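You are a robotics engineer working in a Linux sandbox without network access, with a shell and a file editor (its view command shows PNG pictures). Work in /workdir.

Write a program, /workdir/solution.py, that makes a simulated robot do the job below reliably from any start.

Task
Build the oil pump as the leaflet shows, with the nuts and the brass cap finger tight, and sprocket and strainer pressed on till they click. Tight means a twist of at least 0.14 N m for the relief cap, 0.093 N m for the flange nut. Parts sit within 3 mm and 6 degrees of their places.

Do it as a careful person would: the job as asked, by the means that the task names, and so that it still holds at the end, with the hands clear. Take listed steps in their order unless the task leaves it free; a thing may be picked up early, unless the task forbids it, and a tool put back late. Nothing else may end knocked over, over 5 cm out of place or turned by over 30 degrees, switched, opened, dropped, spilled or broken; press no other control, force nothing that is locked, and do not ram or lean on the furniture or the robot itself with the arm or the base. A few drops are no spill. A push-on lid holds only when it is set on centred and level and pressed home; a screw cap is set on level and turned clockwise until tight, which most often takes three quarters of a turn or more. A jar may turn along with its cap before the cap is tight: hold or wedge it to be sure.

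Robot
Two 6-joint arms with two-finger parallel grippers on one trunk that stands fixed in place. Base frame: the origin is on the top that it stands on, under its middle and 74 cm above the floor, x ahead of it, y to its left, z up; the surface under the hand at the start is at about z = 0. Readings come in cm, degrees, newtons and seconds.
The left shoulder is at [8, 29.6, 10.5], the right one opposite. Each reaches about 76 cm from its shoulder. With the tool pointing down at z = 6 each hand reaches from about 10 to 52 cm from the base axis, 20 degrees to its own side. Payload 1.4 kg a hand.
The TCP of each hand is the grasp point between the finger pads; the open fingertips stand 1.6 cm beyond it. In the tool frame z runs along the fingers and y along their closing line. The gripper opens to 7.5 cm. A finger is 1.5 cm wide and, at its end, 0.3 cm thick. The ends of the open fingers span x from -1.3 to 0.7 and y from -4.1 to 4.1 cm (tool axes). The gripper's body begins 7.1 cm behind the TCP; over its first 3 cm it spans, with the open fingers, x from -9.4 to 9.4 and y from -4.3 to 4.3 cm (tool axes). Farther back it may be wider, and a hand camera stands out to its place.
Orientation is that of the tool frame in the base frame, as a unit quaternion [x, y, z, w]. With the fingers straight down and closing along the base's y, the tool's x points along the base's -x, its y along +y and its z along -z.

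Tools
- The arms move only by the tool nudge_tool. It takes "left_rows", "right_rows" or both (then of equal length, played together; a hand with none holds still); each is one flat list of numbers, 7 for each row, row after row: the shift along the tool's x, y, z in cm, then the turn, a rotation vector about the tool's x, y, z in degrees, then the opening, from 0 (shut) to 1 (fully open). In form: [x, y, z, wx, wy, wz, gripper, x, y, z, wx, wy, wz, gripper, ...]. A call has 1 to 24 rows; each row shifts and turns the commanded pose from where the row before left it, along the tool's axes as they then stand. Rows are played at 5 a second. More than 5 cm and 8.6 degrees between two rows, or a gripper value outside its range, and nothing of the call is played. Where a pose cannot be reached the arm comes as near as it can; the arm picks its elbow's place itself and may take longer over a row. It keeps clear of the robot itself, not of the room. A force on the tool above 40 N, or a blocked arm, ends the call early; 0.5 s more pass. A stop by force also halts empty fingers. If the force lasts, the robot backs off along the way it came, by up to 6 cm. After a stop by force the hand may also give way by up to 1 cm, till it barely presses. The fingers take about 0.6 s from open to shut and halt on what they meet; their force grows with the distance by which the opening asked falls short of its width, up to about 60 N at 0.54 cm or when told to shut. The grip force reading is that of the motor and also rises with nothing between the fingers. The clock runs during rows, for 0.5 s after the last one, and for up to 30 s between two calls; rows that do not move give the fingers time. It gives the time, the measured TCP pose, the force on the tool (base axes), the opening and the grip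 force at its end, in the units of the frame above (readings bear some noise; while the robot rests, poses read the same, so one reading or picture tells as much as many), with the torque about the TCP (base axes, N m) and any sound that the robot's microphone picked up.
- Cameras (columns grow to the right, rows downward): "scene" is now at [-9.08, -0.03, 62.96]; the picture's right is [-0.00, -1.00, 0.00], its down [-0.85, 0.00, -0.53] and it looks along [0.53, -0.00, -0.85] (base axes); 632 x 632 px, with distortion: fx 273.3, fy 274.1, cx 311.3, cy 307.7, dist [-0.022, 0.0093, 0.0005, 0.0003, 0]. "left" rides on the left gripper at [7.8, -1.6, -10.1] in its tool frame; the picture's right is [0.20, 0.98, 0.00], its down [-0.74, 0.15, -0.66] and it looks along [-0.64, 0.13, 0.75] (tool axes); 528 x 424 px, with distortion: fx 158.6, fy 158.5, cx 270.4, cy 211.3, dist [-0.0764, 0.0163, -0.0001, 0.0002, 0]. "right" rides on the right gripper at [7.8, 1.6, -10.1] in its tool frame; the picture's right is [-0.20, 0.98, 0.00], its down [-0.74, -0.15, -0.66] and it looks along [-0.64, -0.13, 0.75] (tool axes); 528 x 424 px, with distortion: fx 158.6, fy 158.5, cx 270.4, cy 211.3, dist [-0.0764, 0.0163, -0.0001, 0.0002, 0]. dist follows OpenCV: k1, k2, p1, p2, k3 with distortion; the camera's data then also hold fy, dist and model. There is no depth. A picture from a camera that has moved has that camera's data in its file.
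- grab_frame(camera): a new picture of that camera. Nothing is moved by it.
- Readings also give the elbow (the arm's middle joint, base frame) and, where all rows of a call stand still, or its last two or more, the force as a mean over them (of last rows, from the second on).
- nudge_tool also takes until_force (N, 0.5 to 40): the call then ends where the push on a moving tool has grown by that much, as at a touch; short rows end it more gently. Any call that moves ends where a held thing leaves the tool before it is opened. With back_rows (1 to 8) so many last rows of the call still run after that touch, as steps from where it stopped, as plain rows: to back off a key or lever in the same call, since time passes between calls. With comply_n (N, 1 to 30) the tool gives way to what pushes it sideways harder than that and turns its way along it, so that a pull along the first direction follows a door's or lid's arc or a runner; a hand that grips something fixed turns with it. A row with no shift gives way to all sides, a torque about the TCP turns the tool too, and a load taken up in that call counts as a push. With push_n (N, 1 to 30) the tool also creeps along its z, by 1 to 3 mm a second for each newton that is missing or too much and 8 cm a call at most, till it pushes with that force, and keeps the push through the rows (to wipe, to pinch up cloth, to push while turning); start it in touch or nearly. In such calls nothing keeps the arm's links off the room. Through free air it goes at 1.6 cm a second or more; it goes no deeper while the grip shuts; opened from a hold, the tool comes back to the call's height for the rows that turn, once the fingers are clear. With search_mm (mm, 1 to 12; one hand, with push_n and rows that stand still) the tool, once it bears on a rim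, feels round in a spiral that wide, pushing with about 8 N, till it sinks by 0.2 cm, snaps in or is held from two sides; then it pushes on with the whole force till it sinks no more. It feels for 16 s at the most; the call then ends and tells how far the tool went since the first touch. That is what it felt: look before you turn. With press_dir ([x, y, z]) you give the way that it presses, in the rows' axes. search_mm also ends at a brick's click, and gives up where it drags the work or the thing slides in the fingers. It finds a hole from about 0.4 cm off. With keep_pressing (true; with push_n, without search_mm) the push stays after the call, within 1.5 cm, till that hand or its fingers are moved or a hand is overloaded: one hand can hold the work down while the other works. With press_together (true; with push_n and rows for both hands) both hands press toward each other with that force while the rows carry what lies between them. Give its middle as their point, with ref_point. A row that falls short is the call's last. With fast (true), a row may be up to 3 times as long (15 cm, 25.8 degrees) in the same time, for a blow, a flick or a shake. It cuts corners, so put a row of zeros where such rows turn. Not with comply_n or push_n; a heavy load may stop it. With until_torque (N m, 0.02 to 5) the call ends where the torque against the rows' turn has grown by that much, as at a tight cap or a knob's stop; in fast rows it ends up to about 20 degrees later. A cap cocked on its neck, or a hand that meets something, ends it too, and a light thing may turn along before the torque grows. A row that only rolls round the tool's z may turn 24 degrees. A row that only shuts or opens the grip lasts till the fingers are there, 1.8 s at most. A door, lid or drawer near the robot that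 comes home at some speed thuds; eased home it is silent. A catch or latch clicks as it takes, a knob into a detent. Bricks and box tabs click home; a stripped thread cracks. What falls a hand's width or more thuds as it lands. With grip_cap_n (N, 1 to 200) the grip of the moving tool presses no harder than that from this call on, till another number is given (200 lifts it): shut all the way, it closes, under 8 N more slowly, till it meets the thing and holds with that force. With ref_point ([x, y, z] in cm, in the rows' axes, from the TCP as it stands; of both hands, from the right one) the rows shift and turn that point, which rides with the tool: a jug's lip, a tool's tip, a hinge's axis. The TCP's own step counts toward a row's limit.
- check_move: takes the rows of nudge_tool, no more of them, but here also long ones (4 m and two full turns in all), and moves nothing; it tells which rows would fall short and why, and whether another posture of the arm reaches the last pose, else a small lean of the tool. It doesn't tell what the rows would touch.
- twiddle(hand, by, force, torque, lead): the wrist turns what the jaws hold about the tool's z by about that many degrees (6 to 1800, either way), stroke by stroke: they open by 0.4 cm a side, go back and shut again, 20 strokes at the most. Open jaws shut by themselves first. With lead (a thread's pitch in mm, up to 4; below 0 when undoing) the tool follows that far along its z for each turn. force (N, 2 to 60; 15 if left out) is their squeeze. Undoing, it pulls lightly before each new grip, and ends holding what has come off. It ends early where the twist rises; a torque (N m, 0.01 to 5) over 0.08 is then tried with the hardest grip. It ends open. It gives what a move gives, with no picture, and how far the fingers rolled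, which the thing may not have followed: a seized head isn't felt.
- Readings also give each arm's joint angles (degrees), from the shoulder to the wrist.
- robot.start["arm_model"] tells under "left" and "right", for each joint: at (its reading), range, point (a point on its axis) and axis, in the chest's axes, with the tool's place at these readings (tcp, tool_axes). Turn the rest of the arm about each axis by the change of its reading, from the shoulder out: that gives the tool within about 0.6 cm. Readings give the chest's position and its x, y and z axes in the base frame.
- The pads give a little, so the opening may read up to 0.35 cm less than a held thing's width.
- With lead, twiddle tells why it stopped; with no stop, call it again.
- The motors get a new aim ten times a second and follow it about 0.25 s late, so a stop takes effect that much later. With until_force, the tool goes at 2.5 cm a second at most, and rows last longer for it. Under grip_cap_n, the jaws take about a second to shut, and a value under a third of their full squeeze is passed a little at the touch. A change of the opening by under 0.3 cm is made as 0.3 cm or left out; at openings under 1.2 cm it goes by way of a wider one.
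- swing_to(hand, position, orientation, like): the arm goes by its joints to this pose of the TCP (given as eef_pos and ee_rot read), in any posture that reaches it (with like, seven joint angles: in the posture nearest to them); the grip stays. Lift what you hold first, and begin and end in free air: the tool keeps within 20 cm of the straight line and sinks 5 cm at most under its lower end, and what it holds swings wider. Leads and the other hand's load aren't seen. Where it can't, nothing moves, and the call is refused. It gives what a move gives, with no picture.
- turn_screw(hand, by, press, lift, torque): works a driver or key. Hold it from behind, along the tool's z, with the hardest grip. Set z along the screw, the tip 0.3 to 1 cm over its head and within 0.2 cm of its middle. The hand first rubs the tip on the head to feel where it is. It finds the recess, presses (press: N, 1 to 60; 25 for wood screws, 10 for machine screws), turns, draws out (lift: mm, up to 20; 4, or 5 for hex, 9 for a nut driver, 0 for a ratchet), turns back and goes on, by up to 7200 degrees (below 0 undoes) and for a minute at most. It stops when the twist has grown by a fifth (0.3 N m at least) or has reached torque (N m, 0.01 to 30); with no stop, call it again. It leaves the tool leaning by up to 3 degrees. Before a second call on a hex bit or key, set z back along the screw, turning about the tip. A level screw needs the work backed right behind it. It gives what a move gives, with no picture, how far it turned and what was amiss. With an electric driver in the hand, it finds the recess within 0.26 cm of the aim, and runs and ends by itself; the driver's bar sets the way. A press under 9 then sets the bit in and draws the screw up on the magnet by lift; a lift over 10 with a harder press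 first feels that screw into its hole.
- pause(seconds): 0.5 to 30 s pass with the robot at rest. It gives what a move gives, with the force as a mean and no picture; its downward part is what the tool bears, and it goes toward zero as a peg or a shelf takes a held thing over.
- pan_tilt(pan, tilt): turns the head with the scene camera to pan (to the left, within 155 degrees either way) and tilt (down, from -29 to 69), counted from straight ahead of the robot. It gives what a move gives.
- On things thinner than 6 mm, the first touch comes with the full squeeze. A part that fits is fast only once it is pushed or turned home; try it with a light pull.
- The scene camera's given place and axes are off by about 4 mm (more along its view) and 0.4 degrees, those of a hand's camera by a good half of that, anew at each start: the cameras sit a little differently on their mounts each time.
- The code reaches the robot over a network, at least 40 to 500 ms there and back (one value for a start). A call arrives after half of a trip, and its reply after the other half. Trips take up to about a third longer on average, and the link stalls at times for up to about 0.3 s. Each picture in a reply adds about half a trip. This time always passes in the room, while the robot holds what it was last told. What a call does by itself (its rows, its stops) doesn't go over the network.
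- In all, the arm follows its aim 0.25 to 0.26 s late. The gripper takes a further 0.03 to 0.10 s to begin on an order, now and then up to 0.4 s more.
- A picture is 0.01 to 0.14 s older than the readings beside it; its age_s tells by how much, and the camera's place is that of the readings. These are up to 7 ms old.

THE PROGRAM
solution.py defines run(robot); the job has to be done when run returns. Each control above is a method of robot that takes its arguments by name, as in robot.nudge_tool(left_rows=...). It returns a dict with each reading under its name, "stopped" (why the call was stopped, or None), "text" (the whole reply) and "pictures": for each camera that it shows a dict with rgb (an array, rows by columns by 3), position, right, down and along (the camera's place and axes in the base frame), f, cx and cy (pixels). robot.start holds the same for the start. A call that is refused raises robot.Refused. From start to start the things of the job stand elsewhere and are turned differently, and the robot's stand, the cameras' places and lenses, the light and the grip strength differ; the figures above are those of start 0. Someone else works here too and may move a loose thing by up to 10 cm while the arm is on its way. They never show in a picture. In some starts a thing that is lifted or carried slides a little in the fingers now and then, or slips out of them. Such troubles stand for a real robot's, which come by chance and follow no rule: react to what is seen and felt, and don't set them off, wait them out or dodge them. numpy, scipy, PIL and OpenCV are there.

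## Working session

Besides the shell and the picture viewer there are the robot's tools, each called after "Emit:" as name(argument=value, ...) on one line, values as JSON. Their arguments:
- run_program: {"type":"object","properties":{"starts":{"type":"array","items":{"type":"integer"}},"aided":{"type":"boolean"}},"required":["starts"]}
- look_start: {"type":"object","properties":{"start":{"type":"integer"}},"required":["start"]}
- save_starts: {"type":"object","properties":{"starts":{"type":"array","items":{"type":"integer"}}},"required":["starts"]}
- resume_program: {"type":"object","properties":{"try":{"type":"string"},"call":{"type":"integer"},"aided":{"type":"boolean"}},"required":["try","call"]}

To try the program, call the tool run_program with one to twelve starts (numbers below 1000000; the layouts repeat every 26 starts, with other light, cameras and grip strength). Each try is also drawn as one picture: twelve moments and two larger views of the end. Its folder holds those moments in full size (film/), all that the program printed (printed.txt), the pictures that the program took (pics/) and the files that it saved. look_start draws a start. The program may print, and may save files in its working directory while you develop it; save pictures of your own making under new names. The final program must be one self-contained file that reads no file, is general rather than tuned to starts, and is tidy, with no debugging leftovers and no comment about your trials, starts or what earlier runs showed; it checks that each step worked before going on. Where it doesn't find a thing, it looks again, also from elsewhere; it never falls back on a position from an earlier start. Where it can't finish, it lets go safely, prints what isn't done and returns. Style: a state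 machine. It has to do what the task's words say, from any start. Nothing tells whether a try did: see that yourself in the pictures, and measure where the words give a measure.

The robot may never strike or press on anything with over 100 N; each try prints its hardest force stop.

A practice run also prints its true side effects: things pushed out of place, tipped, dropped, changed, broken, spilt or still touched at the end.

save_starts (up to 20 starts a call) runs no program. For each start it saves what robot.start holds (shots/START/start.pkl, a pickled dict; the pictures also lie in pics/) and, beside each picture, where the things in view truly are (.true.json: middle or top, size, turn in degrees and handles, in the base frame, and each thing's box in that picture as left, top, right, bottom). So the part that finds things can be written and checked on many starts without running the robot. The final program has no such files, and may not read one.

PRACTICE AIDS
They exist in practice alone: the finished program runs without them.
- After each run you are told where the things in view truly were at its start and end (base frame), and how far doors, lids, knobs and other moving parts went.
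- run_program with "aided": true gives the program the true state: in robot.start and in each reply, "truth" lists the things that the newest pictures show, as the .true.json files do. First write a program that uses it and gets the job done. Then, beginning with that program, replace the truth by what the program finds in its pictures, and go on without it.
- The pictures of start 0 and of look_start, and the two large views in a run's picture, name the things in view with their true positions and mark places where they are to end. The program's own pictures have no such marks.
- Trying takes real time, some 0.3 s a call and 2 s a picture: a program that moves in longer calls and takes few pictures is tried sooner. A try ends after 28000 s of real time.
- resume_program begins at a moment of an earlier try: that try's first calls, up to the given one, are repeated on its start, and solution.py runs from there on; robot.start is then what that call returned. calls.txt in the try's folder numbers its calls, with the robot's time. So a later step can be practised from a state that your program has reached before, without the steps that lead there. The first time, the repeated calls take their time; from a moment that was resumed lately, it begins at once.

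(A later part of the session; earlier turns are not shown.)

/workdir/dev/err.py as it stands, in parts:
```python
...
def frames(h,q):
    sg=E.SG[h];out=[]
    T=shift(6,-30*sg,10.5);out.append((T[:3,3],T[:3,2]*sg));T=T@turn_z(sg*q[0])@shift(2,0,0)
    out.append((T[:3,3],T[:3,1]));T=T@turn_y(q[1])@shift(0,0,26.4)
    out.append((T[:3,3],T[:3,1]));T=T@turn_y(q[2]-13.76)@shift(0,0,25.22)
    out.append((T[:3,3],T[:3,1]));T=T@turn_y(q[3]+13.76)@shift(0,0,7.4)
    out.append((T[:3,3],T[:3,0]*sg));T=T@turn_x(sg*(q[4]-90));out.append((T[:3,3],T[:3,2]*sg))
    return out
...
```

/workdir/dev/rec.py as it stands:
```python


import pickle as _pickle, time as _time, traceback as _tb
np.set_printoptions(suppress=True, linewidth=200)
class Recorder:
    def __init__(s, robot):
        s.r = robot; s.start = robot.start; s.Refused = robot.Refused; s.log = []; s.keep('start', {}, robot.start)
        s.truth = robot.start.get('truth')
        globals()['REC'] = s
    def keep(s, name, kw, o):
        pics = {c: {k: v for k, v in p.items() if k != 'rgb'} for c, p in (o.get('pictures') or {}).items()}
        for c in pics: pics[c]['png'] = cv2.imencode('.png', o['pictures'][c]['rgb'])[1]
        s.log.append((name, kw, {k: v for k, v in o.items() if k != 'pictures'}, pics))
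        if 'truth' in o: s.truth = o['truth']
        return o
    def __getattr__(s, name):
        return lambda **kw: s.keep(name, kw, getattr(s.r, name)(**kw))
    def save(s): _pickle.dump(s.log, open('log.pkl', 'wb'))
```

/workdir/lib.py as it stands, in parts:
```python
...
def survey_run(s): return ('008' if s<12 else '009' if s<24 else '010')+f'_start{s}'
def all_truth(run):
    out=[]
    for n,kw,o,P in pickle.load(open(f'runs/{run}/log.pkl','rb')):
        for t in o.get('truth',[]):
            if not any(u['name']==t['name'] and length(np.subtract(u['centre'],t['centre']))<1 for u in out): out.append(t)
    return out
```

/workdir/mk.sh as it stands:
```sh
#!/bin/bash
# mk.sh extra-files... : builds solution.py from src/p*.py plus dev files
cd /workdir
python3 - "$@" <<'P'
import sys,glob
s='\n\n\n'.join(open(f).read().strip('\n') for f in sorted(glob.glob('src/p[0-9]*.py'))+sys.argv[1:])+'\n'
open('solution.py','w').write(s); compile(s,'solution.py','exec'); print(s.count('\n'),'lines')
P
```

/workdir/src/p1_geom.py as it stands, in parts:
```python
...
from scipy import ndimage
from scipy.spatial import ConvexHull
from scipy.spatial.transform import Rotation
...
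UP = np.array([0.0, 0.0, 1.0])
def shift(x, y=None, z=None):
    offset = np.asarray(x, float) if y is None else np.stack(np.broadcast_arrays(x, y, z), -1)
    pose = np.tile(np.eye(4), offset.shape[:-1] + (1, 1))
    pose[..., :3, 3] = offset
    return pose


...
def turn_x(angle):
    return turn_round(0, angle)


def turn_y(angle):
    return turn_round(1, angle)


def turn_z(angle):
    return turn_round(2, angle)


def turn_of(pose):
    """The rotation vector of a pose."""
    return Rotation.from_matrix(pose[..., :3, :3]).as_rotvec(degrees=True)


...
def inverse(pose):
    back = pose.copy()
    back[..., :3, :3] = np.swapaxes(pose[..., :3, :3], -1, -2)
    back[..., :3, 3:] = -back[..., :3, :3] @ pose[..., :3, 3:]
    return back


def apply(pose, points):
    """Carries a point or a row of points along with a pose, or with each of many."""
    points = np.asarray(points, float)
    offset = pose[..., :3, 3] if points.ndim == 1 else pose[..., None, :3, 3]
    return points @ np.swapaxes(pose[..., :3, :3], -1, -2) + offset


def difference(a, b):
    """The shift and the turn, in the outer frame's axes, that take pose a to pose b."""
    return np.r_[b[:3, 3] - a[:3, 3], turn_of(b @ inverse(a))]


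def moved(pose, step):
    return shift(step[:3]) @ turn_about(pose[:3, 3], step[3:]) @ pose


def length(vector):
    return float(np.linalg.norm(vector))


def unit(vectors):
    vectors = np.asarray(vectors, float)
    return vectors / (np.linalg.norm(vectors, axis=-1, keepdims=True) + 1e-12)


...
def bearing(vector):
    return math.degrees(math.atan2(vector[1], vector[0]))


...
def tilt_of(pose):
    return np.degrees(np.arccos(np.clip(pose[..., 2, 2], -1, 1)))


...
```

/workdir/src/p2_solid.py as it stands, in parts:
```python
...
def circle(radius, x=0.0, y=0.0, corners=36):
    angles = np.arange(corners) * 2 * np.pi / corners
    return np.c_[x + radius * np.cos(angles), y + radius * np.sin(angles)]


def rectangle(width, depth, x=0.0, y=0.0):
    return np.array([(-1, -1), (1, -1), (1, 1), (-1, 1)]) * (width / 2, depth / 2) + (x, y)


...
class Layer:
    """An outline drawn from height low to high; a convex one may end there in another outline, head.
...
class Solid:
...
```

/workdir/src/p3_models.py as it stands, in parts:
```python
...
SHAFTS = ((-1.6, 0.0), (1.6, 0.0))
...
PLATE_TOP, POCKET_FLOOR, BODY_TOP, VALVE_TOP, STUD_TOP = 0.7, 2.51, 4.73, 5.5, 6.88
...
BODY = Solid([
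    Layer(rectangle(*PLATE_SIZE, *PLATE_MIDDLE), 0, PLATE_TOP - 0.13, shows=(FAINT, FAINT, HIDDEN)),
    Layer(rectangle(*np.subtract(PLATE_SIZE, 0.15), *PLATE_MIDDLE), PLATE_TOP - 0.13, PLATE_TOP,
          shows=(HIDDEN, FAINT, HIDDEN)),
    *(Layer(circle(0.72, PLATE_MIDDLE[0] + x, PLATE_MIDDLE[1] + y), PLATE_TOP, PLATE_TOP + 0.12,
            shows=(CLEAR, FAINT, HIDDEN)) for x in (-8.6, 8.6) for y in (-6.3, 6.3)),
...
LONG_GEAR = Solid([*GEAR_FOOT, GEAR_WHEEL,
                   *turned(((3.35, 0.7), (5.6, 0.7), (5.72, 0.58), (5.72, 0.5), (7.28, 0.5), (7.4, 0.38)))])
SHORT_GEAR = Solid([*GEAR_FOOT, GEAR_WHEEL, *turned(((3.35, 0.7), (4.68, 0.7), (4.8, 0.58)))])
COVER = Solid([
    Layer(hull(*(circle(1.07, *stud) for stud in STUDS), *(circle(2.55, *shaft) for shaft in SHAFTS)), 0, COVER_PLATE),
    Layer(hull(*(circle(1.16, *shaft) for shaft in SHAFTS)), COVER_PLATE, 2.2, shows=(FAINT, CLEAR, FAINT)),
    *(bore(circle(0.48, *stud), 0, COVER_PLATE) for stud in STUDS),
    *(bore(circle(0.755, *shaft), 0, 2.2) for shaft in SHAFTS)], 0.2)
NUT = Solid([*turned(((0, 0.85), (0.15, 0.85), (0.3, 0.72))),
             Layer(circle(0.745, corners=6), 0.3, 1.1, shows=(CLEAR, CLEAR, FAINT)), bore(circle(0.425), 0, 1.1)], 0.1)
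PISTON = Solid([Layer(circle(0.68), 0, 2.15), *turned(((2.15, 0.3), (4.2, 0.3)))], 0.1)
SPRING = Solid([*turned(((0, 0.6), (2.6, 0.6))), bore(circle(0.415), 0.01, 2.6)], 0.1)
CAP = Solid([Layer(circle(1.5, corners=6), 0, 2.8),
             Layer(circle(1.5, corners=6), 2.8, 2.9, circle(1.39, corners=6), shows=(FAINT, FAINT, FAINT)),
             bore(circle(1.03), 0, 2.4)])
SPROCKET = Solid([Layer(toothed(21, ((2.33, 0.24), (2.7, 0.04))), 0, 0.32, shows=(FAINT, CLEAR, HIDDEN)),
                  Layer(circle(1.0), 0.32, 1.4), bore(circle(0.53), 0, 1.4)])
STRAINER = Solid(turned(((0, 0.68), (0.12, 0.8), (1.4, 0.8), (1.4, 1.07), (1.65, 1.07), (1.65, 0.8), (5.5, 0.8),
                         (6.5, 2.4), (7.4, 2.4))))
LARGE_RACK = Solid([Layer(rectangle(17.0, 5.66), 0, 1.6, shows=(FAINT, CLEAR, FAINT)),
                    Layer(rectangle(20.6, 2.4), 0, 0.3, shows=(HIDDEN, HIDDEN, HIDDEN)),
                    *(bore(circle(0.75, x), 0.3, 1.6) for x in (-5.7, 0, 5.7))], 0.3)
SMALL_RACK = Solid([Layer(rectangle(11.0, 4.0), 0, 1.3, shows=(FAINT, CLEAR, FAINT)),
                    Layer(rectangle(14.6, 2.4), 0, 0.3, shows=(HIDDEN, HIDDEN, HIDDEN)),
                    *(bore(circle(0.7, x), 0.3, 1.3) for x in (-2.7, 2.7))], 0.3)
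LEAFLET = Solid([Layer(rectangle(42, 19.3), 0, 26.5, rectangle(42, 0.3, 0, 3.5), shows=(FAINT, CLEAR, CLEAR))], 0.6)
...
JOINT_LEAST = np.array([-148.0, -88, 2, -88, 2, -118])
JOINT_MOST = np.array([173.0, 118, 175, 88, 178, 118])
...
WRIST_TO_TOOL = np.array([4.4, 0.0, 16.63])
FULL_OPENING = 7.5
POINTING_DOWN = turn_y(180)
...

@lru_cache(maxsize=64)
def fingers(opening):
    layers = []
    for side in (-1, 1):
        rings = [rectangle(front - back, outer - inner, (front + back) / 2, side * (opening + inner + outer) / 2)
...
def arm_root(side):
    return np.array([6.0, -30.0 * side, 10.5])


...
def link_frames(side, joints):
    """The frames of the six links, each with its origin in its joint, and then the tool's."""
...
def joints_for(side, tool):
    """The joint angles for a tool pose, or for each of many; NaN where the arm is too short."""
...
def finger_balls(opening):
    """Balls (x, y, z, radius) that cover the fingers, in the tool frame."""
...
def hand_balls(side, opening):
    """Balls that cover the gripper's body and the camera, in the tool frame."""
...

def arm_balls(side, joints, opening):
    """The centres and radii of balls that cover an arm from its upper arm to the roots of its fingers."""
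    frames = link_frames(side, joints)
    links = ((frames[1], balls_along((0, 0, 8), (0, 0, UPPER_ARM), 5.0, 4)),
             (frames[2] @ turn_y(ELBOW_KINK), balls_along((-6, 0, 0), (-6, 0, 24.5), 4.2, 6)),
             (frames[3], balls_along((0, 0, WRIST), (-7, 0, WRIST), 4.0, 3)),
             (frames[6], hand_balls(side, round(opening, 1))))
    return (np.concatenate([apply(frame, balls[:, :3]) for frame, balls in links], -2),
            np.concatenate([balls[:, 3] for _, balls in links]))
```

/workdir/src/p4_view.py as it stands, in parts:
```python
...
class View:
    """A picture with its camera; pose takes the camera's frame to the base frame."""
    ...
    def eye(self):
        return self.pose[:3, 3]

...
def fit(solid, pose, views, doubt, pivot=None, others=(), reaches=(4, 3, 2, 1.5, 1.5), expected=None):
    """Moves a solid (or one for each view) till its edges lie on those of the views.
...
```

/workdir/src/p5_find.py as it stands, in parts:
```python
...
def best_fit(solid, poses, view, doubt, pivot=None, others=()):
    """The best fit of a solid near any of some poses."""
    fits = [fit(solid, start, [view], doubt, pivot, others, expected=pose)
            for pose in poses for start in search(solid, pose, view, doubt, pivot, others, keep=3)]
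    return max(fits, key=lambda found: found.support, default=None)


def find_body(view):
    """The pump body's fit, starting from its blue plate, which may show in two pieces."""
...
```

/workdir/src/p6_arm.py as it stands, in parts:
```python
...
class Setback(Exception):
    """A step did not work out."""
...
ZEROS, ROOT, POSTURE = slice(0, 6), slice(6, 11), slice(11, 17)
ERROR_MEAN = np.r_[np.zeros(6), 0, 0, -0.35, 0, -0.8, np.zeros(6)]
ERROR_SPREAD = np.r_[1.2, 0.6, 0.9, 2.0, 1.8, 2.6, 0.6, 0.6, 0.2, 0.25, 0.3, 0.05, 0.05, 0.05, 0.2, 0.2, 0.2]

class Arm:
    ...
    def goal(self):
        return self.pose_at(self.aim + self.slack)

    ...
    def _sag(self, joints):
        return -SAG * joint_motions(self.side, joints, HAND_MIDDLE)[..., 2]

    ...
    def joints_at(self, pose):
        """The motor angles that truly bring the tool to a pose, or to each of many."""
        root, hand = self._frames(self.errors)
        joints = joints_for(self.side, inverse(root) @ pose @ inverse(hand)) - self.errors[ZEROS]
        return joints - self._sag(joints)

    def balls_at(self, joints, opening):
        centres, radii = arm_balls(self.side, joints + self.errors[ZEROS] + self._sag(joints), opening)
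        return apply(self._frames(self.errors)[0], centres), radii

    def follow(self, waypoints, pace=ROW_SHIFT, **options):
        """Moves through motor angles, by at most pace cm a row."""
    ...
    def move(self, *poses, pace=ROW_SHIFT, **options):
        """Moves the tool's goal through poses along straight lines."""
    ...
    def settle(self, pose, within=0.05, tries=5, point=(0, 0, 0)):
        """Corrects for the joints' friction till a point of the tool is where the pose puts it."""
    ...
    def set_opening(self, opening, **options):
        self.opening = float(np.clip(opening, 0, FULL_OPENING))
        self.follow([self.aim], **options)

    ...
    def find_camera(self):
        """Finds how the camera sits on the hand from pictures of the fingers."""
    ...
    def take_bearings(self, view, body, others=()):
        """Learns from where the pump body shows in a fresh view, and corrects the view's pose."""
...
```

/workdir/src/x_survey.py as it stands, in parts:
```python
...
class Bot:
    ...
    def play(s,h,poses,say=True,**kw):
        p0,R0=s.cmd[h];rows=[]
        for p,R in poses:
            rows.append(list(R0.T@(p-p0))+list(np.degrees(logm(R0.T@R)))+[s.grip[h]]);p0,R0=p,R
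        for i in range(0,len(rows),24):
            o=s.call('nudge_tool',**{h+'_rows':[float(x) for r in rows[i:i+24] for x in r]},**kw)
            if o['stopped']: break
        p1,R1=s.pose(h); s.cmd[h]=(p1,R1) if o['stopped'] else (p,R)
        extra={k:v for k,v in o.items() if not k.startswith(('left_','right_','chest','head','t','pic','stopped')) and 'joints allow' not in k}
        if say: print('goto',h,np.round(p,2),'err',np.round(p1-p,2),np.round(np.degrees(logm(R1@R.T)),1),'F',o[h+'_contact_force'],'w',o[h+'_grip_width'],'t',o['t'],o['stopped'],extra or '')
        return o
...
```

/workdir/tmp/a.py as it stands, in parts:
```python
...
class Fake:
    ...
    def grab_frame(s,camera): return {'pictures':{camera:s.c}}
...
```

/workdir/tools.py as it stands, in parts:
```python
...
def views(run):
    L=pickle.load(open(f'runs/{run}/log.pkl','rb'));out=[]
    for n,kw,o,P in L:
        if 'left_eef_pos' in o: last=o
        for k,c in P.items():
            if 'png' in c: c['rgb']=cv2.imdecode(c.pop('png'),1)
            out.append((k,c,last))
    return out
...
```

View /workdir/tmp/a.png

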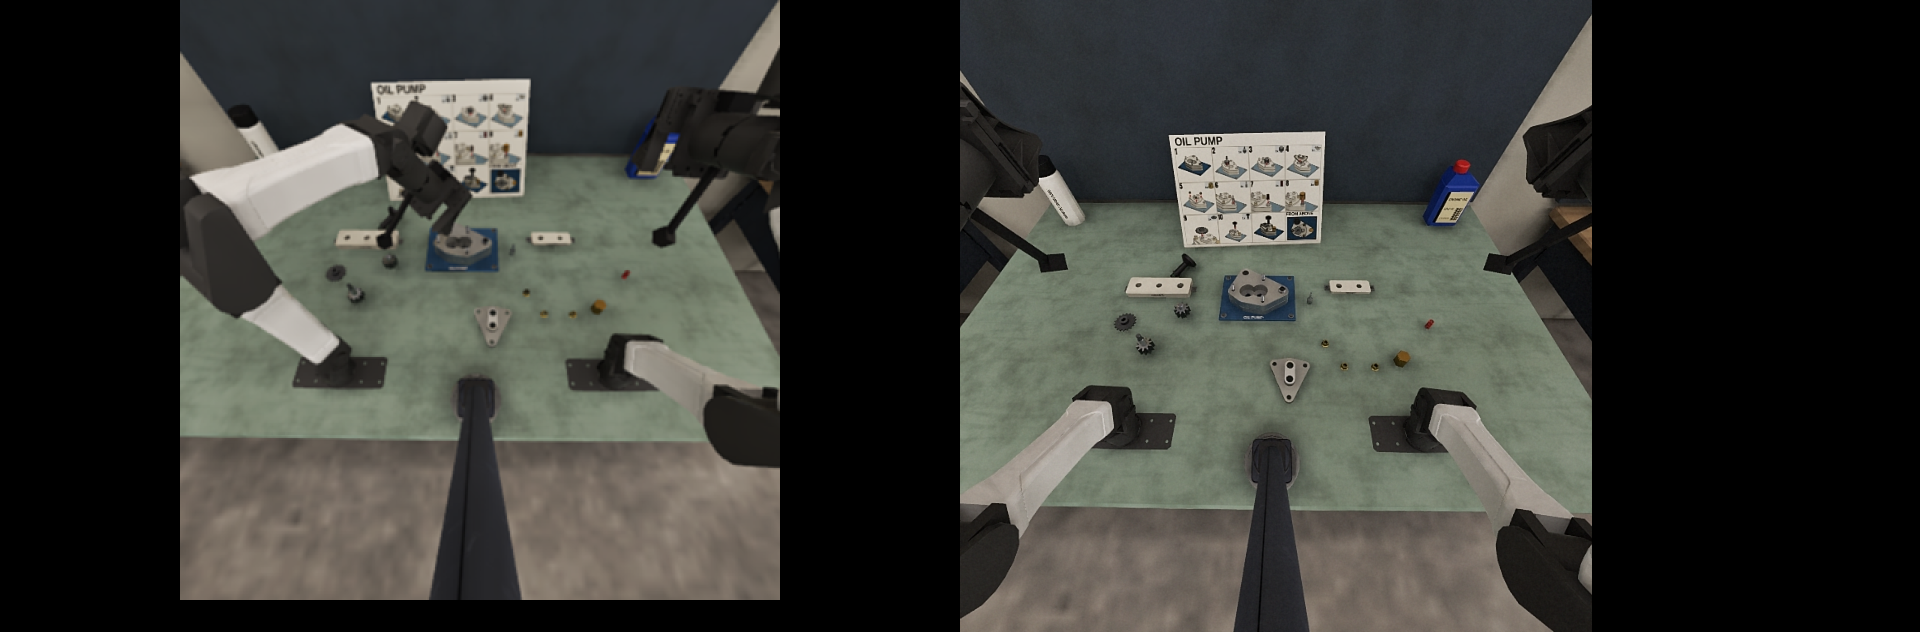

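```bash
cd /workdir && python3 - <<'E'
s=open('src/p6_arm.py').read()
s=s.replace("1.8, 2.6, 0.6, 0.6, 0.2, 0.25, 0.3,","1.8, 2.6, 1.0, 0.6, 0.2, 0.25, 0.3,")
s=s.replace('''    def balls_at(self, joints, opening):
        centres, radii = arm_balls(self.side, joints + self.errors[ZEROS] + self._sag(joints), opening)
''','''    def balls_at(self, joints, opening, load=None):
        carried = np.zeros((0, 4)) if load is None else load.balls()
        centres, radii = arm_balls(self.side, joints + self.errors[ZEROS] + self._sag(joints), opening, carried)
''')
open('src/p6_arm.py','w').write(s)
s=open('src/p3_models.py').read()
s=s.replace('''def arm_balls(side, joints, opening):
    """The centres and radii of balls that cover an arm from its upper arm to the roots of its fingers."""''','''def arm_balls(side, joints, opening, carried):
    """The centres and radii of balls that cover an arm, with some room to spare, its fingers and their load."""''')
s=s.replace('''             (frames[6], hand_balls(side, round(opening, 1))))
''','''             (frames[6], hand_balls(side, round(opening, 1)) + (0, 0, 0, 0.3)),
             (frames[6], finger_balls(round(opening, 1))),
             (frames[6], carried))
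''')
s=s.replace('''

@lru_cache(maxsize=64)
def fingers(opening):''','''POLE = Solid([Layer(rectangle(9, 9), 0, 3), Layer(rectangle(6, 6), 3, 66, rectangle(18, 8, -6))], 5)
ARM_FOOT = Solid([Layer(rectangle(8, 21), 0, 1.5), Layer(circle(6, corners=12), 1.5, 12)], 5)


@lru_cache(maxsize=64)
def fingers(opening):''')
open('src/p3_models.py','w').write(s)
E
mv src/p3_models.py src/p30_models.py
cat > src/p35_kinds.py <<'E'
# ---------------------------------------------------------------------------
# The parts: where each may be gripped, and where it belongs
# ---------------------------------------------------------------------------

@dataclass
class Hold:
    """A place to grip a part: its height and width there, how well it serves, and its offset from the axis."""
    height: float
    width: float
    merit: float = 0.0
    offset: float = 0.0


@dataclass(eq=False)
class Kind:
    """A kind of part. It looks the same after each turn by period, or after any turn if that is 0."""
    name: str
    solid: Solid
    period: float
    holds: tuple
    flats: tuple = tuple(range(0, 360, 15))
    squeeze: float = 40.0


HEXAGON = tuple(range(0, 360, 60))
LONG = Kind("long shaft gear", LONG_GEAR, 36, (Hold(5.0, 1.4), Hold(6.6, 1.0, -0.5), Hold(2.4, 3.7, -3)))
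SHORT = Kind("short shaft gear", SHORT_GEAR, 36, (Hold(4.2, 1.4), Hold(2.4, 3.7, -3)))
LID = Kind("pump cover", COVER, 360, (Hold(1.65, 2.32), Hold(1.65, 2.32, -1, 1.2), Hold(1.65, 2.32, -1, -1.2)), (0, 180))
FLANGE_NUT = Kind("flange nut", NUT, 60, (Hold(0.9, 1.29),), HEXAGON)
RELIEF_PISTON = Kind("relief piston", PISTON, 0, (Hold(3.7, 0.6), Hold(1.5, 1.36, -2)))
RELIEF_SPRING = Kind("relief spring", SPRING, 0, (Hold(2.1, 1.2), Hold(1.3, 1.2, -1)), squeeze=15)
RELIEF_CAP = Kind("relief cap", CAP, 60, (Hold(1.9, 2.6),), HEXAGON)
DRIVE = Kind("drive sprocket", SPROCKET, 0, (Hold(0.95, 2.0),))
FILTER = Kind("oil strainer", STRAINER, 0, (Hold(4.4, 1.6), Hold(3.0, 1.6, -1), Hold(6.95, 4.8, -1)))


@dataclass(eq=False)
class Thing:
    """Something on the bench; while it is carried, its pose is in the tool frame."""
    solid: Solid
    pose: np.ndarray
    kind: Kind = None

    @property
    def middle(self):
        return apply(self.pose, (self.solid.least + self.solid.most) / 2)

    def balls(self):
        points = self.solid.points[np.linspace(0, len(self.solid.points) - 1, 40).astype(int)]
        return np.c_[apply(self.pose, points), np.zeros(len(points))]
E
cat > src/p7_bench.py <<'E'
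# ---------------------------------------------------------------------------
# The bench: what stands on it, and ways for the arms between those things
# ---------------------------------------------------------------------------

ROOM_ON_THE_WAY = 1.5


class Bench:
    def __init__(self, arms):
        self.arms = arms
        self.things = [Thing(POLE, np.eye(4))]
        self.feet = [Thing(ARM_FOOT, shift(arm_root(arm.side) * (1, 1, 0))) for arm in arms]

    def shapes(self, *but):
        return [(thing.solid, thing.pose) for thing in self.things if thing not in but]

    def clearance(self, arm, joints, opening, load=None, ignore=()):
        """How near the arm comes to anything at each of some sets of motor angles, up to a few cm."""
        centres, radii = arm.balls_at(np.atleast_2d(joints), opening, load)
        radii = np.broadcast_to(radii, centres.shape[:-1])
        gaps = np.minimum(centres[..., 2] - radii, 3.0)
        for thing in self.things + self.feet:
            reach = length(thing.solid.most - thing.solid.least) / 2 + 3.0
            near = np.linalg.norm(centres - thing.middle, axis=-1) - radii < reach
            near[:, :UPPER_ARM_BALLS] &= thing not in self.feet
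            if thing not in ignore and near.any():
                distance = thing.solid.distance(apply(inverse(thing.pose), centres[near]))
                gaps[near] = np.minimum(gaps[near], distance - radii[near])
        for other in self.arms:
            if other is not arm:
                places, sizes = other.balls_at(other.joints, other.width, other.load)
                distance, nearest = cKDTree(places).query(centres, distance_upper_bound=14)
                gaps = np.minimum(gaps, distance - np.r_[sizes, 0][nearest] - radii - 1.5)
        return gaps.min(1)

    def route(self, arm, goal):
        """Waypoints, as motor angles, for a way to the goal that keeps clear of everything."""
        start, opening = arm.aim, arm.width if arm.load else max(arm.width, arm.opening)
        room_at_ends = self.clearance(arm, [start, goal], opening, arm.load)
        ends = link_frames(arm.side, [start, goal])[6]

        def is_clear(a, b):
            path = np.linspace(a, b, int(np.abs(b - a) @ (1, 1, 1, 0.5, 0.4, 0.3) / 2.5) + 3)
            away = np.abs(path[:, None] - [start, goal]).max(-1)
            needed = np.minimum((room_at_ends - 0.15 + 0.1 * away).min(1), ROOM_ON_THE_WAY)
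            return np.all(self.clearance(arm, path, opening, arm.load) >= needed)

        def raised(end, joints, rise):
            inward = unit((arm_root(arm.side) - end[:3, 3]) * (1, 1, 0))
            for lean, back in itertools.product((0, 10, 20, 35), (0, 0.5)):
                pose = moved(end, np.r_[rise * (UP + back * inward), lean * np.cross(UP, inward)])
                if ease(joints_for(arm.side, pose)) > 0:
                    return joints_for(arm.side, pose)
            return joints

        def drawn_in(joints):
            return np.r_[joints[0], DRAWN_IN[1:5], joints[5]]

        def ways():
            yield []
            for rise in (4, 8, 14):
                first, last = (raised(end, joints, rise) for end, joints in zip(ends, (start, goal)))
                yield from ([first], [last], [first, last])
                for share in (0.3, 0.6, 1.0):
                    inner = [joints + share * (drawn_in(joints) - joints) for joints in (first, last)]
                    yield from ([first, np.mean(inner, 0), last], [first, *inner, last], inner)

        for way in ways():
            if all(is_clear(a, b) for a, b in zip([start, *way], [*way, goal])):
                return [*way, goal]
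        raise Setback(f"the {arm.name} arm has no free way")

    def travel(self, arm, goal):
        """Takes the arm to a pose or to motor angles."""
        joints = arm.joints_at(goal) if np.ndim(goal) == 2 else np.asarray(goal, float)
        if not ease(joints) > -1:
            raise Setback(f"the {arm.name} arm does not reach its goal")
        arm.follow(self.route(arm, joints))
E
cat >> src/p30_models.py <<'E'


def ease(joints):
    """How many degrees the joints are from the nearest end of their range, or from a stretched elbow."""
    spare = np.minimum(joints - JOINT_LEAST - (0, 0, 28, 0, 0, 0), JOINT_MOST - joints).min(-1)
    return np.nan_to_num(spare, nan=-99.0)
E
sed -i 's/^FULL_OPENING = 7.5/FULL_OPENING = 7.5\nDRAWN_IN = np.array([0.0, -35, 100, 70, 90, 0])\nUPPER_ARM_BALLS = 4/; s/(0, 0, UPPER_ARM), 5.0, 4))/(0, 0, UPPER_ARM), 5.0, UPPER_ARM_BALLS))/' src/p30_models.py
sed -i 's/from scipy.spatial import ConvexHull/from scipy.spatial import ConvexHull, cKDTree/' src/p1_geom.py
python3 - <<'E'
from lib import *
st=pickle.load(open('shots/5/start.pkl','rb'))
print([(j['range']) for j in st['arm_model']['left']['joints']] if 'joints' in st['arm_model']['left'] else st['arm_model']['left'])
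for t in all_truth(survey_run(5)): print(t)
print([t for t in all_truth(survey_run(10)) if 'short' in t['name']])
E
```

```text
{'at': [0.43, 25.84, 0.0, 76.47, 78.86, 89.69, 0.39], 'range': [[-148.0, 173.0], [-88.0, 118.0], [0.0, 0.0], [2.0, 175.0], [-88.0, 88.0], [2.0, 178.0], [-118.0, 118.0]], 'point': [[6.0, 30.0, -4.09], [8.0, 29.98, 0.0], [8.0, 29.98, 0.0], [19.51, 29.89, 23.76], [44.72, 29.7, 24.4], [48.52, 29.68, 16.93], [44.5, 29.69, 13.48]], 'axis': [[0.0, 0.0, -1.0], [0.0076, 1.0, 0.0], [0.0, 0.0, 0.0], [0.0076, 1.0, 0.0], [0.0076, 1.0, 0.0], [0.9998, -0.0076, -0.0204], [0.0205, 0.0052, 0.9998]], 'slides': [False, False, False, False, False, False, False], 'tcp': [39.83, 29.62, 0.47], 'tool_axes': [[-0.9998, 0.0009, 0.0205], [0.0008, 1.0, -0.0053], [-0.0205, -0.0052, -0.9998]]}
{'name': 'long shaft gear', 'centre': [24.0, 29.6, 3.7], 'size': [3.8, 3.6, 7.4], 'yaw': -173.0, 'tilt': 0, 'foot_top_z': [0.0, 7.4]}
{'name': 'short shaft gear', 'centre': [34.3, 22.9, 2.4], 'size': [3.8, 3.6, 4.8], 'yaw': -34.0, 'tilt': 0, 'foot_top_z': [0.0, 4.8]}
{'name': 'pump cover', 'centre': [17.2, -3.8, 1.1], 'size': [10.5, 9.2, 2.2], 'yaw': -3.0, 'tilt': 0, 'foot_top_z': [0.0, 2.2]}
{'name': 'relief piston', 'centre': [38.8, -9.6, 2.1], 'size': [1.4, 1.4, 4.2], 'yaw': 21.0, 'tilt': 0, 'foot_top_z': [0.0, 4.2]}
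{'name': 'relief spring', 'centre': [31.5, -39.0, 1.3], 'size': [1.2, 1.2, 2.6], 'yaw': 174.0, 'tilt': 0, 'foot_top_z': [0.0, 2.6]}
{'name': 'flange nut', 'centre': [26.3, -12.6, 0.6], 'size': [1.7, 1.7, 1.1], 'yaw': -72.0, 'tilt': 0, 'foot_top_z': [0.0, 1.1]}
{'name': 'flange nut', 'centre': [20.4, -16.5, 0.6], 'size': [1.7, 1.7, 1.1], 'yaw': -150.0, 'tilt': 0, 'foot_top_z': [0.0, 1.1]}
{'name': 'flange nut', 'centre': [20.4, -23.5, 0.6], 'size': [1.7, 1.7, 1.1], 'yaw': 163.0, 'tilt': 0, 'foot_top_z': [0.0, 1.1]}
{'name': 'relief cap', 'centre': [21.9, -29.7, 1.5], 'size': [3.0, 2.6, 2.9], 'yaw': 11.0, 'tilt': 0, 'foot_top_z': [0.0, 2.9]}
{'name': 'drive sprocket', 'centre': [32.1, 37.6, 0.7], 'size': [5.4, 5.4, 1.4], 'yaw': 127.0, 'tilt': 0, 'foot_top_z': [0.0, 1.4]}
{'name': 'oil strainer', 'centre': [49.3, 26.2, 1.6], 'size': [4.8, 4.8, 7.4], 'yaw': -147.0, 'tilt': 76, 'foot_top_z': [-2.5, 5.8]}
{'name': 'leaflet', 'centre': [70.1, 6.9, 13.3], 'size': [42.0, 19.3, 26.5], 'yaw': -87.0, 'tilt': 0, 'foot_top_z': [0.0, 26.5]}
{'name': 'engine oil bottle', 'centre': [73.0, -55.0, 10.2], 'size': [10.0, 5.6, 20.4], 'yaw': -89.0, 'tilt': 0, 'foot_top_z': [0.0, 20.4]}
[{'name': 'short shaft gear', 'centre': [35.8, 22.2, 1.8], 'size': [3.8, 3.6, 4.8], 'yaw': 88.0, 'tilt': 90, 'foot_top_z': [-0.8, 4.4]}]
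```

```bash
cd /workdir && cat > src/p8_plan.py <<'E'
# ---------------------------------------------------------------------------
# Choosing a hand and a grip that serve both where a part lies and where it goes
# ---------------------------------------------------------------------------

STAND_OFF = 3.5
LEAST_EASE = 4.0


def pad_point(depth):
    return np.array([0.1 - 0.25 * depth, 0.0, 0.9 - depth])


def backed_off(tool, distance=STAND_OFF):
    return tool @ shift(0, 0, -distance)


@lru_cache(maxsize=None)
def grips(kind):
    """The tool's poses in a part's frame that grip it, with the width and the merit of each."""
    found = []
    for hold, lean, depth in itertools.product(kind.holds, np.arange(-180, 180, 7.5), (0, 0.35, 0.8, 1.3)):
        tool = turn_y(-lean) @ POINTING_DOWN @ shift(-pad_point(depth))
        tools = shift(hold.offset, 0, hold.height) @ turn_z(np.array(kind.flats)) @ tool
        balls = np.vstack([finger_balls(hold.width + 0.2), hand_balls(0, hold.width)])
        if np.all(kind.solid.distance(apply(tools[0], balls[:, :3])) > balls[:, 3]):
            merit = hold.merit + 1.5 * min(depth, 0.8) - abs(lean - 8) / 12
            found += [(tool, hold.width, merit) for tool in tools]
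    return tuple(np.array(column) for column in zip(*found))


def comfort(arm, *tools):
    """How well the arm takes up each of some tool poses, and further ones that go with them."""
    joints = arm.joints_at(tools[0])
    spare = ease(joints)
    for more in tools[1:]:
        able = spare > LEAST_EASE
        spare[able] = np.minimum(spare[able], ease(arm.joints_at(more[able])) + LEAST_EASE / 2)
    merit = np.minimum(spare, 15) / 8 - np.abs(joints[..., 4] - 90) / 25 - (joints[..., 5] / 80) ** 2
    return np.where(spare > LEAST_EASE, merit, -np.inf)


@dataclass
class Grasp:
    arm: Arm
    tool: np.ndarray
    width: float
    opening: float
    target: np.ndarray
    merit: float


def free_opening(bench, arm, tool, width, thing):
    """The widest useful opening with which the hand can go in to a thing or out from it, or None."""
    way = arm.joints_at(backed_off(tool, np.linspace(0, STAND_OFF, 4)))
    for spare in (1.8, 1.1, 0.6):
        if all(bench.clearance(arm, way, width + extra, ignore=[thing]).min() > 0.05 for extra in (spare, 0)):
            return min(width + spare, FULL_OPENING)
    return None


def choose_grasp(bench, thing, targets, rise, arms):
    """The best grasp that takes a thing to one of the target poses from a height of rise, or None."""
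    tools, widths, merits = grips(thing.kind)
    options = []
    for arm in arms:
        picks = thing.pose @ tools
        taking = merits + comfort(arm, picks, backed_off(picks), shift(0, 0, 2) @ picks)
        for width in np.unique(widths):
            some = np.flatnonzero(np.isfinite(taking) & (widths == width) & (picks[:, 2, 2] < -0.3))
            some = some[bench.clearance(arm, arm.joints_at(picks[some]), width + 0.6, ignore=[thing]) > 0.05]
            places = targets @ tools[some, None]
            total = taking[some, None] + 1.5 * comfort(arm, places, shift(0, 0, rise) @ places, backed_off(places))
            order = np.argsort(-total, axis=None)[:np.isfinite(total).sum()]
            options += itertools.islice(
                (Grasp(arm, tools[some[g]], width, opening, targets[t], total[g, t])
                 for g, t in clear_ones(bench, arm, places, order, width + 0.6, thing)
                 for opening in [free_opening(bench, arm, picks[some[g]], width, thing)]
                 if opening and free_opening(bench, arm, places[g, t], width, thing)), 1)
    return max(options, key=lambda grasp: grasp.merit, default=None)


def clear_ones(bench, arm, tools, order, opening, thing):
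    """Yields, in the given order, the indices of those tool poses at which the arm touches nothing."""
    for first in range(0, min(len(order), 6000), 150):
        index = np.unravel_index(order[first:first + 150], tools.shape[:-2])
        clear = bench.clearance(arm, arm.joints_at(tools[index]), opening, ignore=[thing]) > 0.05
        yield from np.transpose(index)[clear]
E
cat > dev/xb.py <<'E'
KINDS = {k.name: k for k in (LONG, SHORT, LID, FLANGE_NUT, RELIEF_PISTON, RELIEF_SPRING, RELIEF_CAP, DRIVE, FILTER)}
def true_pose(t):
    S = KINDS[t['name']].solid if t['name'] in KINDS else LEAFLET
    return shift(t['centre']) @ turn_z(t['yaw']) @ turn_x(t['tilt']) @ shift(-(S.least+S.most)/2)
def P(*a): print(*[np.round(x, 2).tolist() if isinstance(x, (np.ndarray, float)) else x for x in a], flush=True)
class X:
    def __init__(s, robot):
        s.robot = robot; s.rd = dict(robot.start)
        s.arms = [Arm(robot, s.rd, h) for h in ('left', 'right')]; s.bench = Bench(s.arms); s.L, s.R = s.arms
    def scene(s, pan=0, tilt=54):
        s.robot.pan_tilt(pan=pan, tilt=tilt); return View(s.robot.grab_frame(camera='scene')['pictures']['scene'])
    def park(s, arm): s.bench.travel(arm, [0, -35, 100, 50, 90, 0])
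    def prepare(s):
        for arm in s.arms:
            az = arm.joints[0]*arm.side
            arm.follow([joints_for(arm.side, shift(6, -30*arm.side, 13) @ turn_z(az) @ shift(17, 0, 0) @ turn_y(5) @ POINTING_DOWN)])
            arm.find_camera(); arm.follow([[az*arm.side, -35, 100, 70, 90, 0], [0, -35, 100, 50, 90, 0]])
        s.B = find_body(s.scene()).pose; s.body = Thing(BODY, s.B)
        s.bench.things += [s.body, Thing(LARGE_RACK, s.B @ shift(-26.06, 4.06, 0)), Thing(SMALL_RACK, s.B @ shift(26, 4.3, 0))]
        for t in s.robot.truth:
            if t['name'] in KINDS: s.bench.things.append(Thing(KINDS[t['name']].solid, true_pose(t), KINDS[t['name']]))
            if t['name'] == 'leaflet': s.bench.things.append(Thing(LEAFLET, true_pose(t)))
        s.loose = [t for t in s.bench.things if t.kind]
        for arm in s.arms[::-1]:
            az = bearing(s.B[:3, 3]-arm_root(arm.side)); arm.opening = 7.5
            for roll, out, z, p in ((0, 2, 13, 25), (-45, -2, 13, 12), (45, -2, 13, 12)):
                s.bench.travel(arm, shift(*s.B[:2, 3], z) @ turn_z(az) @ shift(out, 0, 0) @ turn_y(-p-8) @ POINTING_DOWN @ turn_z(roll)); s.look(arm)
            P(arm.name, arm.errors)
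            if arm is s.R: s.park(arm)
    def look(s, arm):
        v = arm.look(); oth = s.bench.shapes(s.body)
        if arm.load: oth.append((arm.load.solid, arm.pose @ arm.load.pose))
        T = arm.pose; ok = length(v.eye-s.B[:3, 3]) < 30 and arm.take_bearings(v, s.B, oth)
        P('   look', ok, difference(T, arm.pose)); return v
    def thing(s, kind): return [t for t in s.loose if t.kind is kind][0]
    def truth(s, kind, near=None):
        ts = [t for t in s.robot.truth if t['name'] == kind.name]
        if not ts: return None
        t = min(ts, key=lambda t: length(np.subtract(t['centre'], s.B[:3, 3] if near is None else near))); return t['centre'], t['yaw'], t['tilt']
    def pick(s, thing, g):
        arm = g.arm; arm.opening = g.opening; views = []
        for other in s.arms:
            if other is not arm and length(other.aim-[0, -35, 100, 50, 90, 0]) > 1: s.park(other)
        base = thing.pose; S = thing.solid; per = thing.kind.period
        for k, d in enumerate((STAND_OFF, 1.2)):
            T = backed_off(base @ g.tool, d)
            if k == 0: s.bench.travel(arm, T)
            else: arm.move(T, pace=1.5)
            views.append(arm.look()); pv = shift(thing.middle); oth = s.bench.shapes(thing)
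            if k == 0: f = best_fit(S, [thing.pose], views[0], (.7, .7, .05, .01, .01, 3 if per else .01), pv, oth)
            else: f = fit(S, thing.pose, views, (.5, .5, .15, .3, .3, 3 if per else .01), pv, oth, reaches=(3, 2, 1.5, 1.5))
            P('   see', thing.kind.name, f.support, difference(thing.pose, f.pose)); thing.pose = base = f.pose
        T = base @ g.tool; arm.move(T, pace=1); arm.settle(T, .07, 3); P('   miss', difference(T, arm.pose))
        arm.set_opening(0, grip_cap_n=thing.kind.squeeze)
        H = inverse(arm.pose) @ thing.pose; H0 = inverse(g.tool); c = apply(g.tool, (0, 0, .8))
        d = apply(H, c)-apply(H0, c); d[1] = 0; thing.pose = shift(d) @ H0
        P('   grip', arm.width, g.width, s.rd[arm.name+'_gripper_force'], d)
        s.bench.things.remove(thing); s.loose.remove(thing); arm.load = thing
        arm.move(shift(0, 0, 2) @ arm.goal, pace=1)
    def inhand(s, arm, v):
        t = arm.load; T = arm.pose; pv = T @ shift(0, 0, .8)
        f = fit(t.solid, T @ t.pose, [v], (.1, .03, .07, .3, 1, 1 if t.kind.period else .3), pv, s.bench.shapes(), reaches=(3, 2, 1.5, 1.5))
        d = inverse(pv) @ f.pose @ inverse(T @ t.pose) @ pv; t.pose = inverse(T) @ f.pose
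        P('   inhand', f.support, f.count, d[:3, 3], turn_of(d), np.sqrt(np.diag(f.doubt)))
    def bring(s, kind, x, y, z, entry, yaws=range(0, 360, 15), arms=None):
        thing = s.thing(kind); seats = s.B @ shift(x, y, z) @ turn_z(np.array(yaws, float)); t0 = _time.time()
        g = choose_grasp(s.bench, thing, seats, entry-z+.8, arms or s.arms); arm = g.arm
        P(kind.name, arm.name, 'lean', float(180-tilt_of(g.tool)), g.tool[:3, 3], g.opening, g.merit, arm.joints_at(thing.pose @ g.tool), arm.joints_at(g.target @ g.tool), _time.time()-t0)
        s.pick(thing, g)
        s.bench.travel(arm, shift(0, 0, entry-z+.8) @ g.target @ inverse(thing.pose))
        s.inhand(arm, s.look(arm))
        return arm, thing, g
    def where(s, arm, seat):
        return difference(seat, arm.pose @ arm.load.pose)
    def release(s, arm, g, pose=None):
        t = arm.load; t.pose = arm.pose @ t.pose if pose is None else pose; arm.load = None; s.bench.things.append(t)
        arm.follow([arm.joints]); arm.set_opening(g.width+.7); arm.move(backed_off(arm.goal), pace=1)
    def F(s, arm): return np.r_[s.rd[arm.name+'_contact_force'], s.rd[arm.name+'_ft_torque']]
def run(robot):
    robot = Recorder(robot)
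    try: go(X(robot))
    finally: robot.save()
E
cat > dev/x1.py <<'E'
def lower(x, arm, thing, seat, top, step=.3):
    T = lambda h: shift(0, 0, h) @ seat @ inverse(thing.pose)
    arm.move(T(top+.3)); arm.settle(T(top+.3), point=thing.pose[:3, 3]); x.look(arm); arm.settle(T(top+.3), point=thing.pose[:3, 3])
    P('  aligned', x.where(arm, seat), x.truth(thing.kind))
    for i in range(16):
        w = x.where(arm, seat); lag = arm.pose[2, 3]-arm.goal[2, 3]
        if lag > .9: break
        arm.move(shift(*(-w[:2]*.5*(lag < .45 and w[2] > top-.1)), -step) @ arm.goal)
        P('  ', x.where(arm, seat), difference(arm.goal, arm.pose)[:3], x.F(arm))
    x.inhand(arm, x.look(arm)); P(x.truth(thing.kind))
def go(x):
    x.prepare(); arm = x.L
    T = shift(25, 15, 3) @ turn_z(-38) @ turn_y(-10) @ POINTING_DOWN; arm.opening = 0; x.bench.travel(arm, T); x.look(arm)
    for i in range(6): arm.move(shift(0, 0, -.45) @ arm.goal); P(arm.pose[:3, 3], arm.goal[2, 3], x.F(arm))
    arm.move(T)
    arm, t, g = x.bring(LONG, *SHAFTS[0], POCKET_FLOOR-1.2, BODY_TOP)
    lower(x, arm, t, g.target, 2.2); x.release(arm, g); x.look(arm); P(x.truth(LONG))
    y = bearing((inverse(x.B) @ t.pose)[:3, 0]); P('yaw', y)
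    arm, t, g = x.bring(SHORT, *SHAFTS[1], POCKET_FLOOR-1.2, BODY_TOP, np.arange(0, 360, 36)+18-y)
    lower(x, arm, t, g.target, 2.2); x.release(arm, g); x.look(arm); P(x.truth(SHORT))
    arm, t, g = x.bring(LID, 0, 0, BODY_TOP, 8.7, [0])
    lower(x, arm, t, g.target, 8.7-BODY_TOP, .35); x.release(arm, g); x.look(arm); P(x.truth(LID))
E
./mk.sh dev/rec.py dev/xb.py dev/x1.py
```

```text
1255 lines
```

Emit:
run_program(starts=[5], aided=true)

```text
start 5: the program ran to its end; ended at 157 s after 154 calls; force stops 0; side effects: none; picture: runs/012_start5/film.png
truly, at the start (base frame, cm): long shaft gear middle [24.0, 29.6, 3.7], turned -173.0 degrees; short shaft gear middle [34.3, 22.9, 2.4], turned -34.0 degrees; pump cover middle [17.2, -3.8, 1.1], turned -3.0 degrees; relief piston middle [38.8, -9.6, 2.1], turned 21.0 degrees; relief spring middle [31.5, -39.0, 1.3], turned 174.0 degrees; flange nut middle [26.3, -12.6, 0.6], turned -72.0 degrees; flange nut middle [20.4, -16.5, 0.6], turned -150.0 degrees; flange nut middle [20.4, -23.5, 0.6], turned 163.0 degrees; relief cap middle [21.9, -29.7, 1.5], turned 11.0 degrees; drive sprocket middle [32.1, 37.6, 0.7], turned 127.0 degrees; oil strainer middle [49.3, 26.2, 1.6], turned -147.0 degrees; leaflet middle [70.1, 6.9, 13.3], turned -87.0 degrees; engine oil bottle middle [73.0, -55.0, 10.2], turned -89.0 degrees
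truly, at the end (base frame, cm): long shaft gear middle [39.0, 6.6, 4.9], turned 150.0 degrees; short shaft gear middle [39.0, 3.4, 3.6], turned -60.0 degrees; pump cover middle [39.0, 6.0, 5.9], turned -90.0 degrees; relief piston middle [38.8, -9.6, 2.1], turned 21.0 degrees; relief spring middle [31.5, -39.0, 1.3], turned 174.0 degrees; flange nut middle [26.3, -12.6, 0.6], turned -72.0 degrees; flange nut middle [20.4, -16.5, 0.6], turned -150.0 degrees; flange nut middle [20.4, -23.5, 0.6], turned 163.0 degrees; relief cap middle [21.9, -29.7, 1.5], turned 11.0 degrees; oil strainer middle [49.3, 26.2, 1.6], turned -147.0 degrees; leaflet middle [70.1, 6.9, 13.3], turned -87.0 degrees
], -60.0, 0)
pump cover left lean 7.5 [-0.02, 0.0, 2.56] 4.12 2.01 [68.46, 22.08, 98.55, 53.62, 95.81, 66.55] [39.99, 32.45, 72.62, 67.71, 83.56, -48.7] 0.16
   see pump cover 0.65 [0.13, -0.08, -0.01, 0.0, -0.0, 0.25]
   see pump cover 0.57 [-0.01, 0.03, -0.03, 0.05, 0.05, -0.08]
   miss [0.0, -0.04, -0.1, 0.14, 0.09, -0.13]
   grip 2.33 2.32 40.1 [0.0, 0.0, -0.17]
   look True [-0.01, -0.02, -0.03, 0.09, 0.06, -0.12]
   inhand 0.66 309 [0.07, -0.0, -0.01] [0.04, -0.47, -0.17] [0.01, 0.01, 0.03, 0.26, 0.44, 0.19]
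   look True [0.0, 0.01, -0.06, 0.07, 0.01, 0.1]
  aligned [-0.02, -0.0, 4.32, -0.02, 0.01, -0.15] ([39.0, 6.0, 10.2], -90.0, 1)
   [-0.01, -0.0, 4.05, 0.05, 0.09, -0.15] [-0.01, -0.04, -0.35] [0.3, -2.0, -0.9, 0.0, -0.01, 0.02]
   [-0.05, 0.03, 3.58, 0.12, 0.16, -0.16] [-0.09, -0.05, -0.48] [7.0, -5.3, 0.6, 0.01, 0.08, -0.07]
   [-0.01, 0.0, 3.21, 0.12, 0.15, -0.16] [-0.01, -0.02, -0.51] [1.7, -0.9, -0.3, 0.02, 0.04, -0.02]
   [-0.08, 0.07, 2.89, 0.11, 0.15, -0.14] [-0.08, 0.03, -0.48] [4.0, -3.1, 0.6, 0.0, 0.0, 0.02]
   [0.02, -0.01, 2.66, 0.03, 0.07, -0.16] [0.02, -0.06, -0.37] [2.5, -0.8, -1.0, -0.01, 0.03, -0.02]
   [0.01, 0.04, 2.21, 0.1, -0.02, -0.17] [-0.03, -0.05, -0.47] [6.7, -5.1, 1.0, 0.06, 0.05, -0.02]
   [0.01, 0.04, 2.0, 0.02, -0.1, -0.17] [0.02, 0.02, -0.34] [2.1, -1.7, -0.3, 0.02, 0.02, 0.02]
   [-0.02, 0.07, 1.53, 0.09, -0.02, -0.1] [-0.05, 0.01, -0.46] [2.2, -0.3, -0.3, 0.02, 0.02, 0.01]
   [-0.02, 0.07, 1.18, 0.08, -0.02, -0.1] [-0.04, 0.01, -0.46] [1.9, -1.5, -0.6, 0.02, 0.02, 0.01]
   [0.01, 0.05, 0.93, 0.01, -0.1, -0.13] [-0.0, -0.02, -0.37] [1.6, -1.0, -0.3, -0.06, -0.01, -0.01]
   [-0.03, 0.08, 0.52, 0.08, -0.02, -0.14] [-0.06, -0.01, -0.44] [2.7, -1.8, -0.7, 0.01, -0.01, -0.01]
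   [0.03, 0.03, 0.4, 0.01, -0.11, -0.16] [0.03, -0.02, -0.2] [5.2, -4.3, 0.2, 0.05, 0.02, 0.03]
   [0.04, 0.03, 0.09, -0.08, -0.2, -0.16] [0.01, -0.04, -0.16] [2.2, -0.3, 0.6, -0.02, -0.04, -0.03]
   [0.04, 0.03, 0.06, -0.08, -0.2, -0.16] [0.01, -0.05, 0.15] [3.4, -2.5, 3.8, -0.1, -0.13, -0.02]
   [0.01, -0.02, 0.01, -0.16, -0.29, -0.24] [-0.04, -0.11, 0.46] [3.9, -1.3, 5.9, -0.07, -0.16, -0.04]
   [0.01, 0.01, -0.03, -0.26, -0.51, -0.23] [0.0, -0.01, 0.76] [4.1, -3.4, 7.7, 0.32, 0.22, 0.01]
   look True [-0.01, -0.02, 0.03, 0.07, -0.1, 0.14]
   inhand 0.68 276 [-0.05, -0.0, 0.03] [-0.05, 0.64, -0.36] [0.02, 0.01, 0.03, 0.25, 0.43, 0.18]
([39.0, 6.0, 5.9], -90.0, 0)
   look True [0.0, -0.02, -0.04, 0.01, -0.05, -0.07]
([39.0, 6.0, 5.9], -90.0, 0)
```

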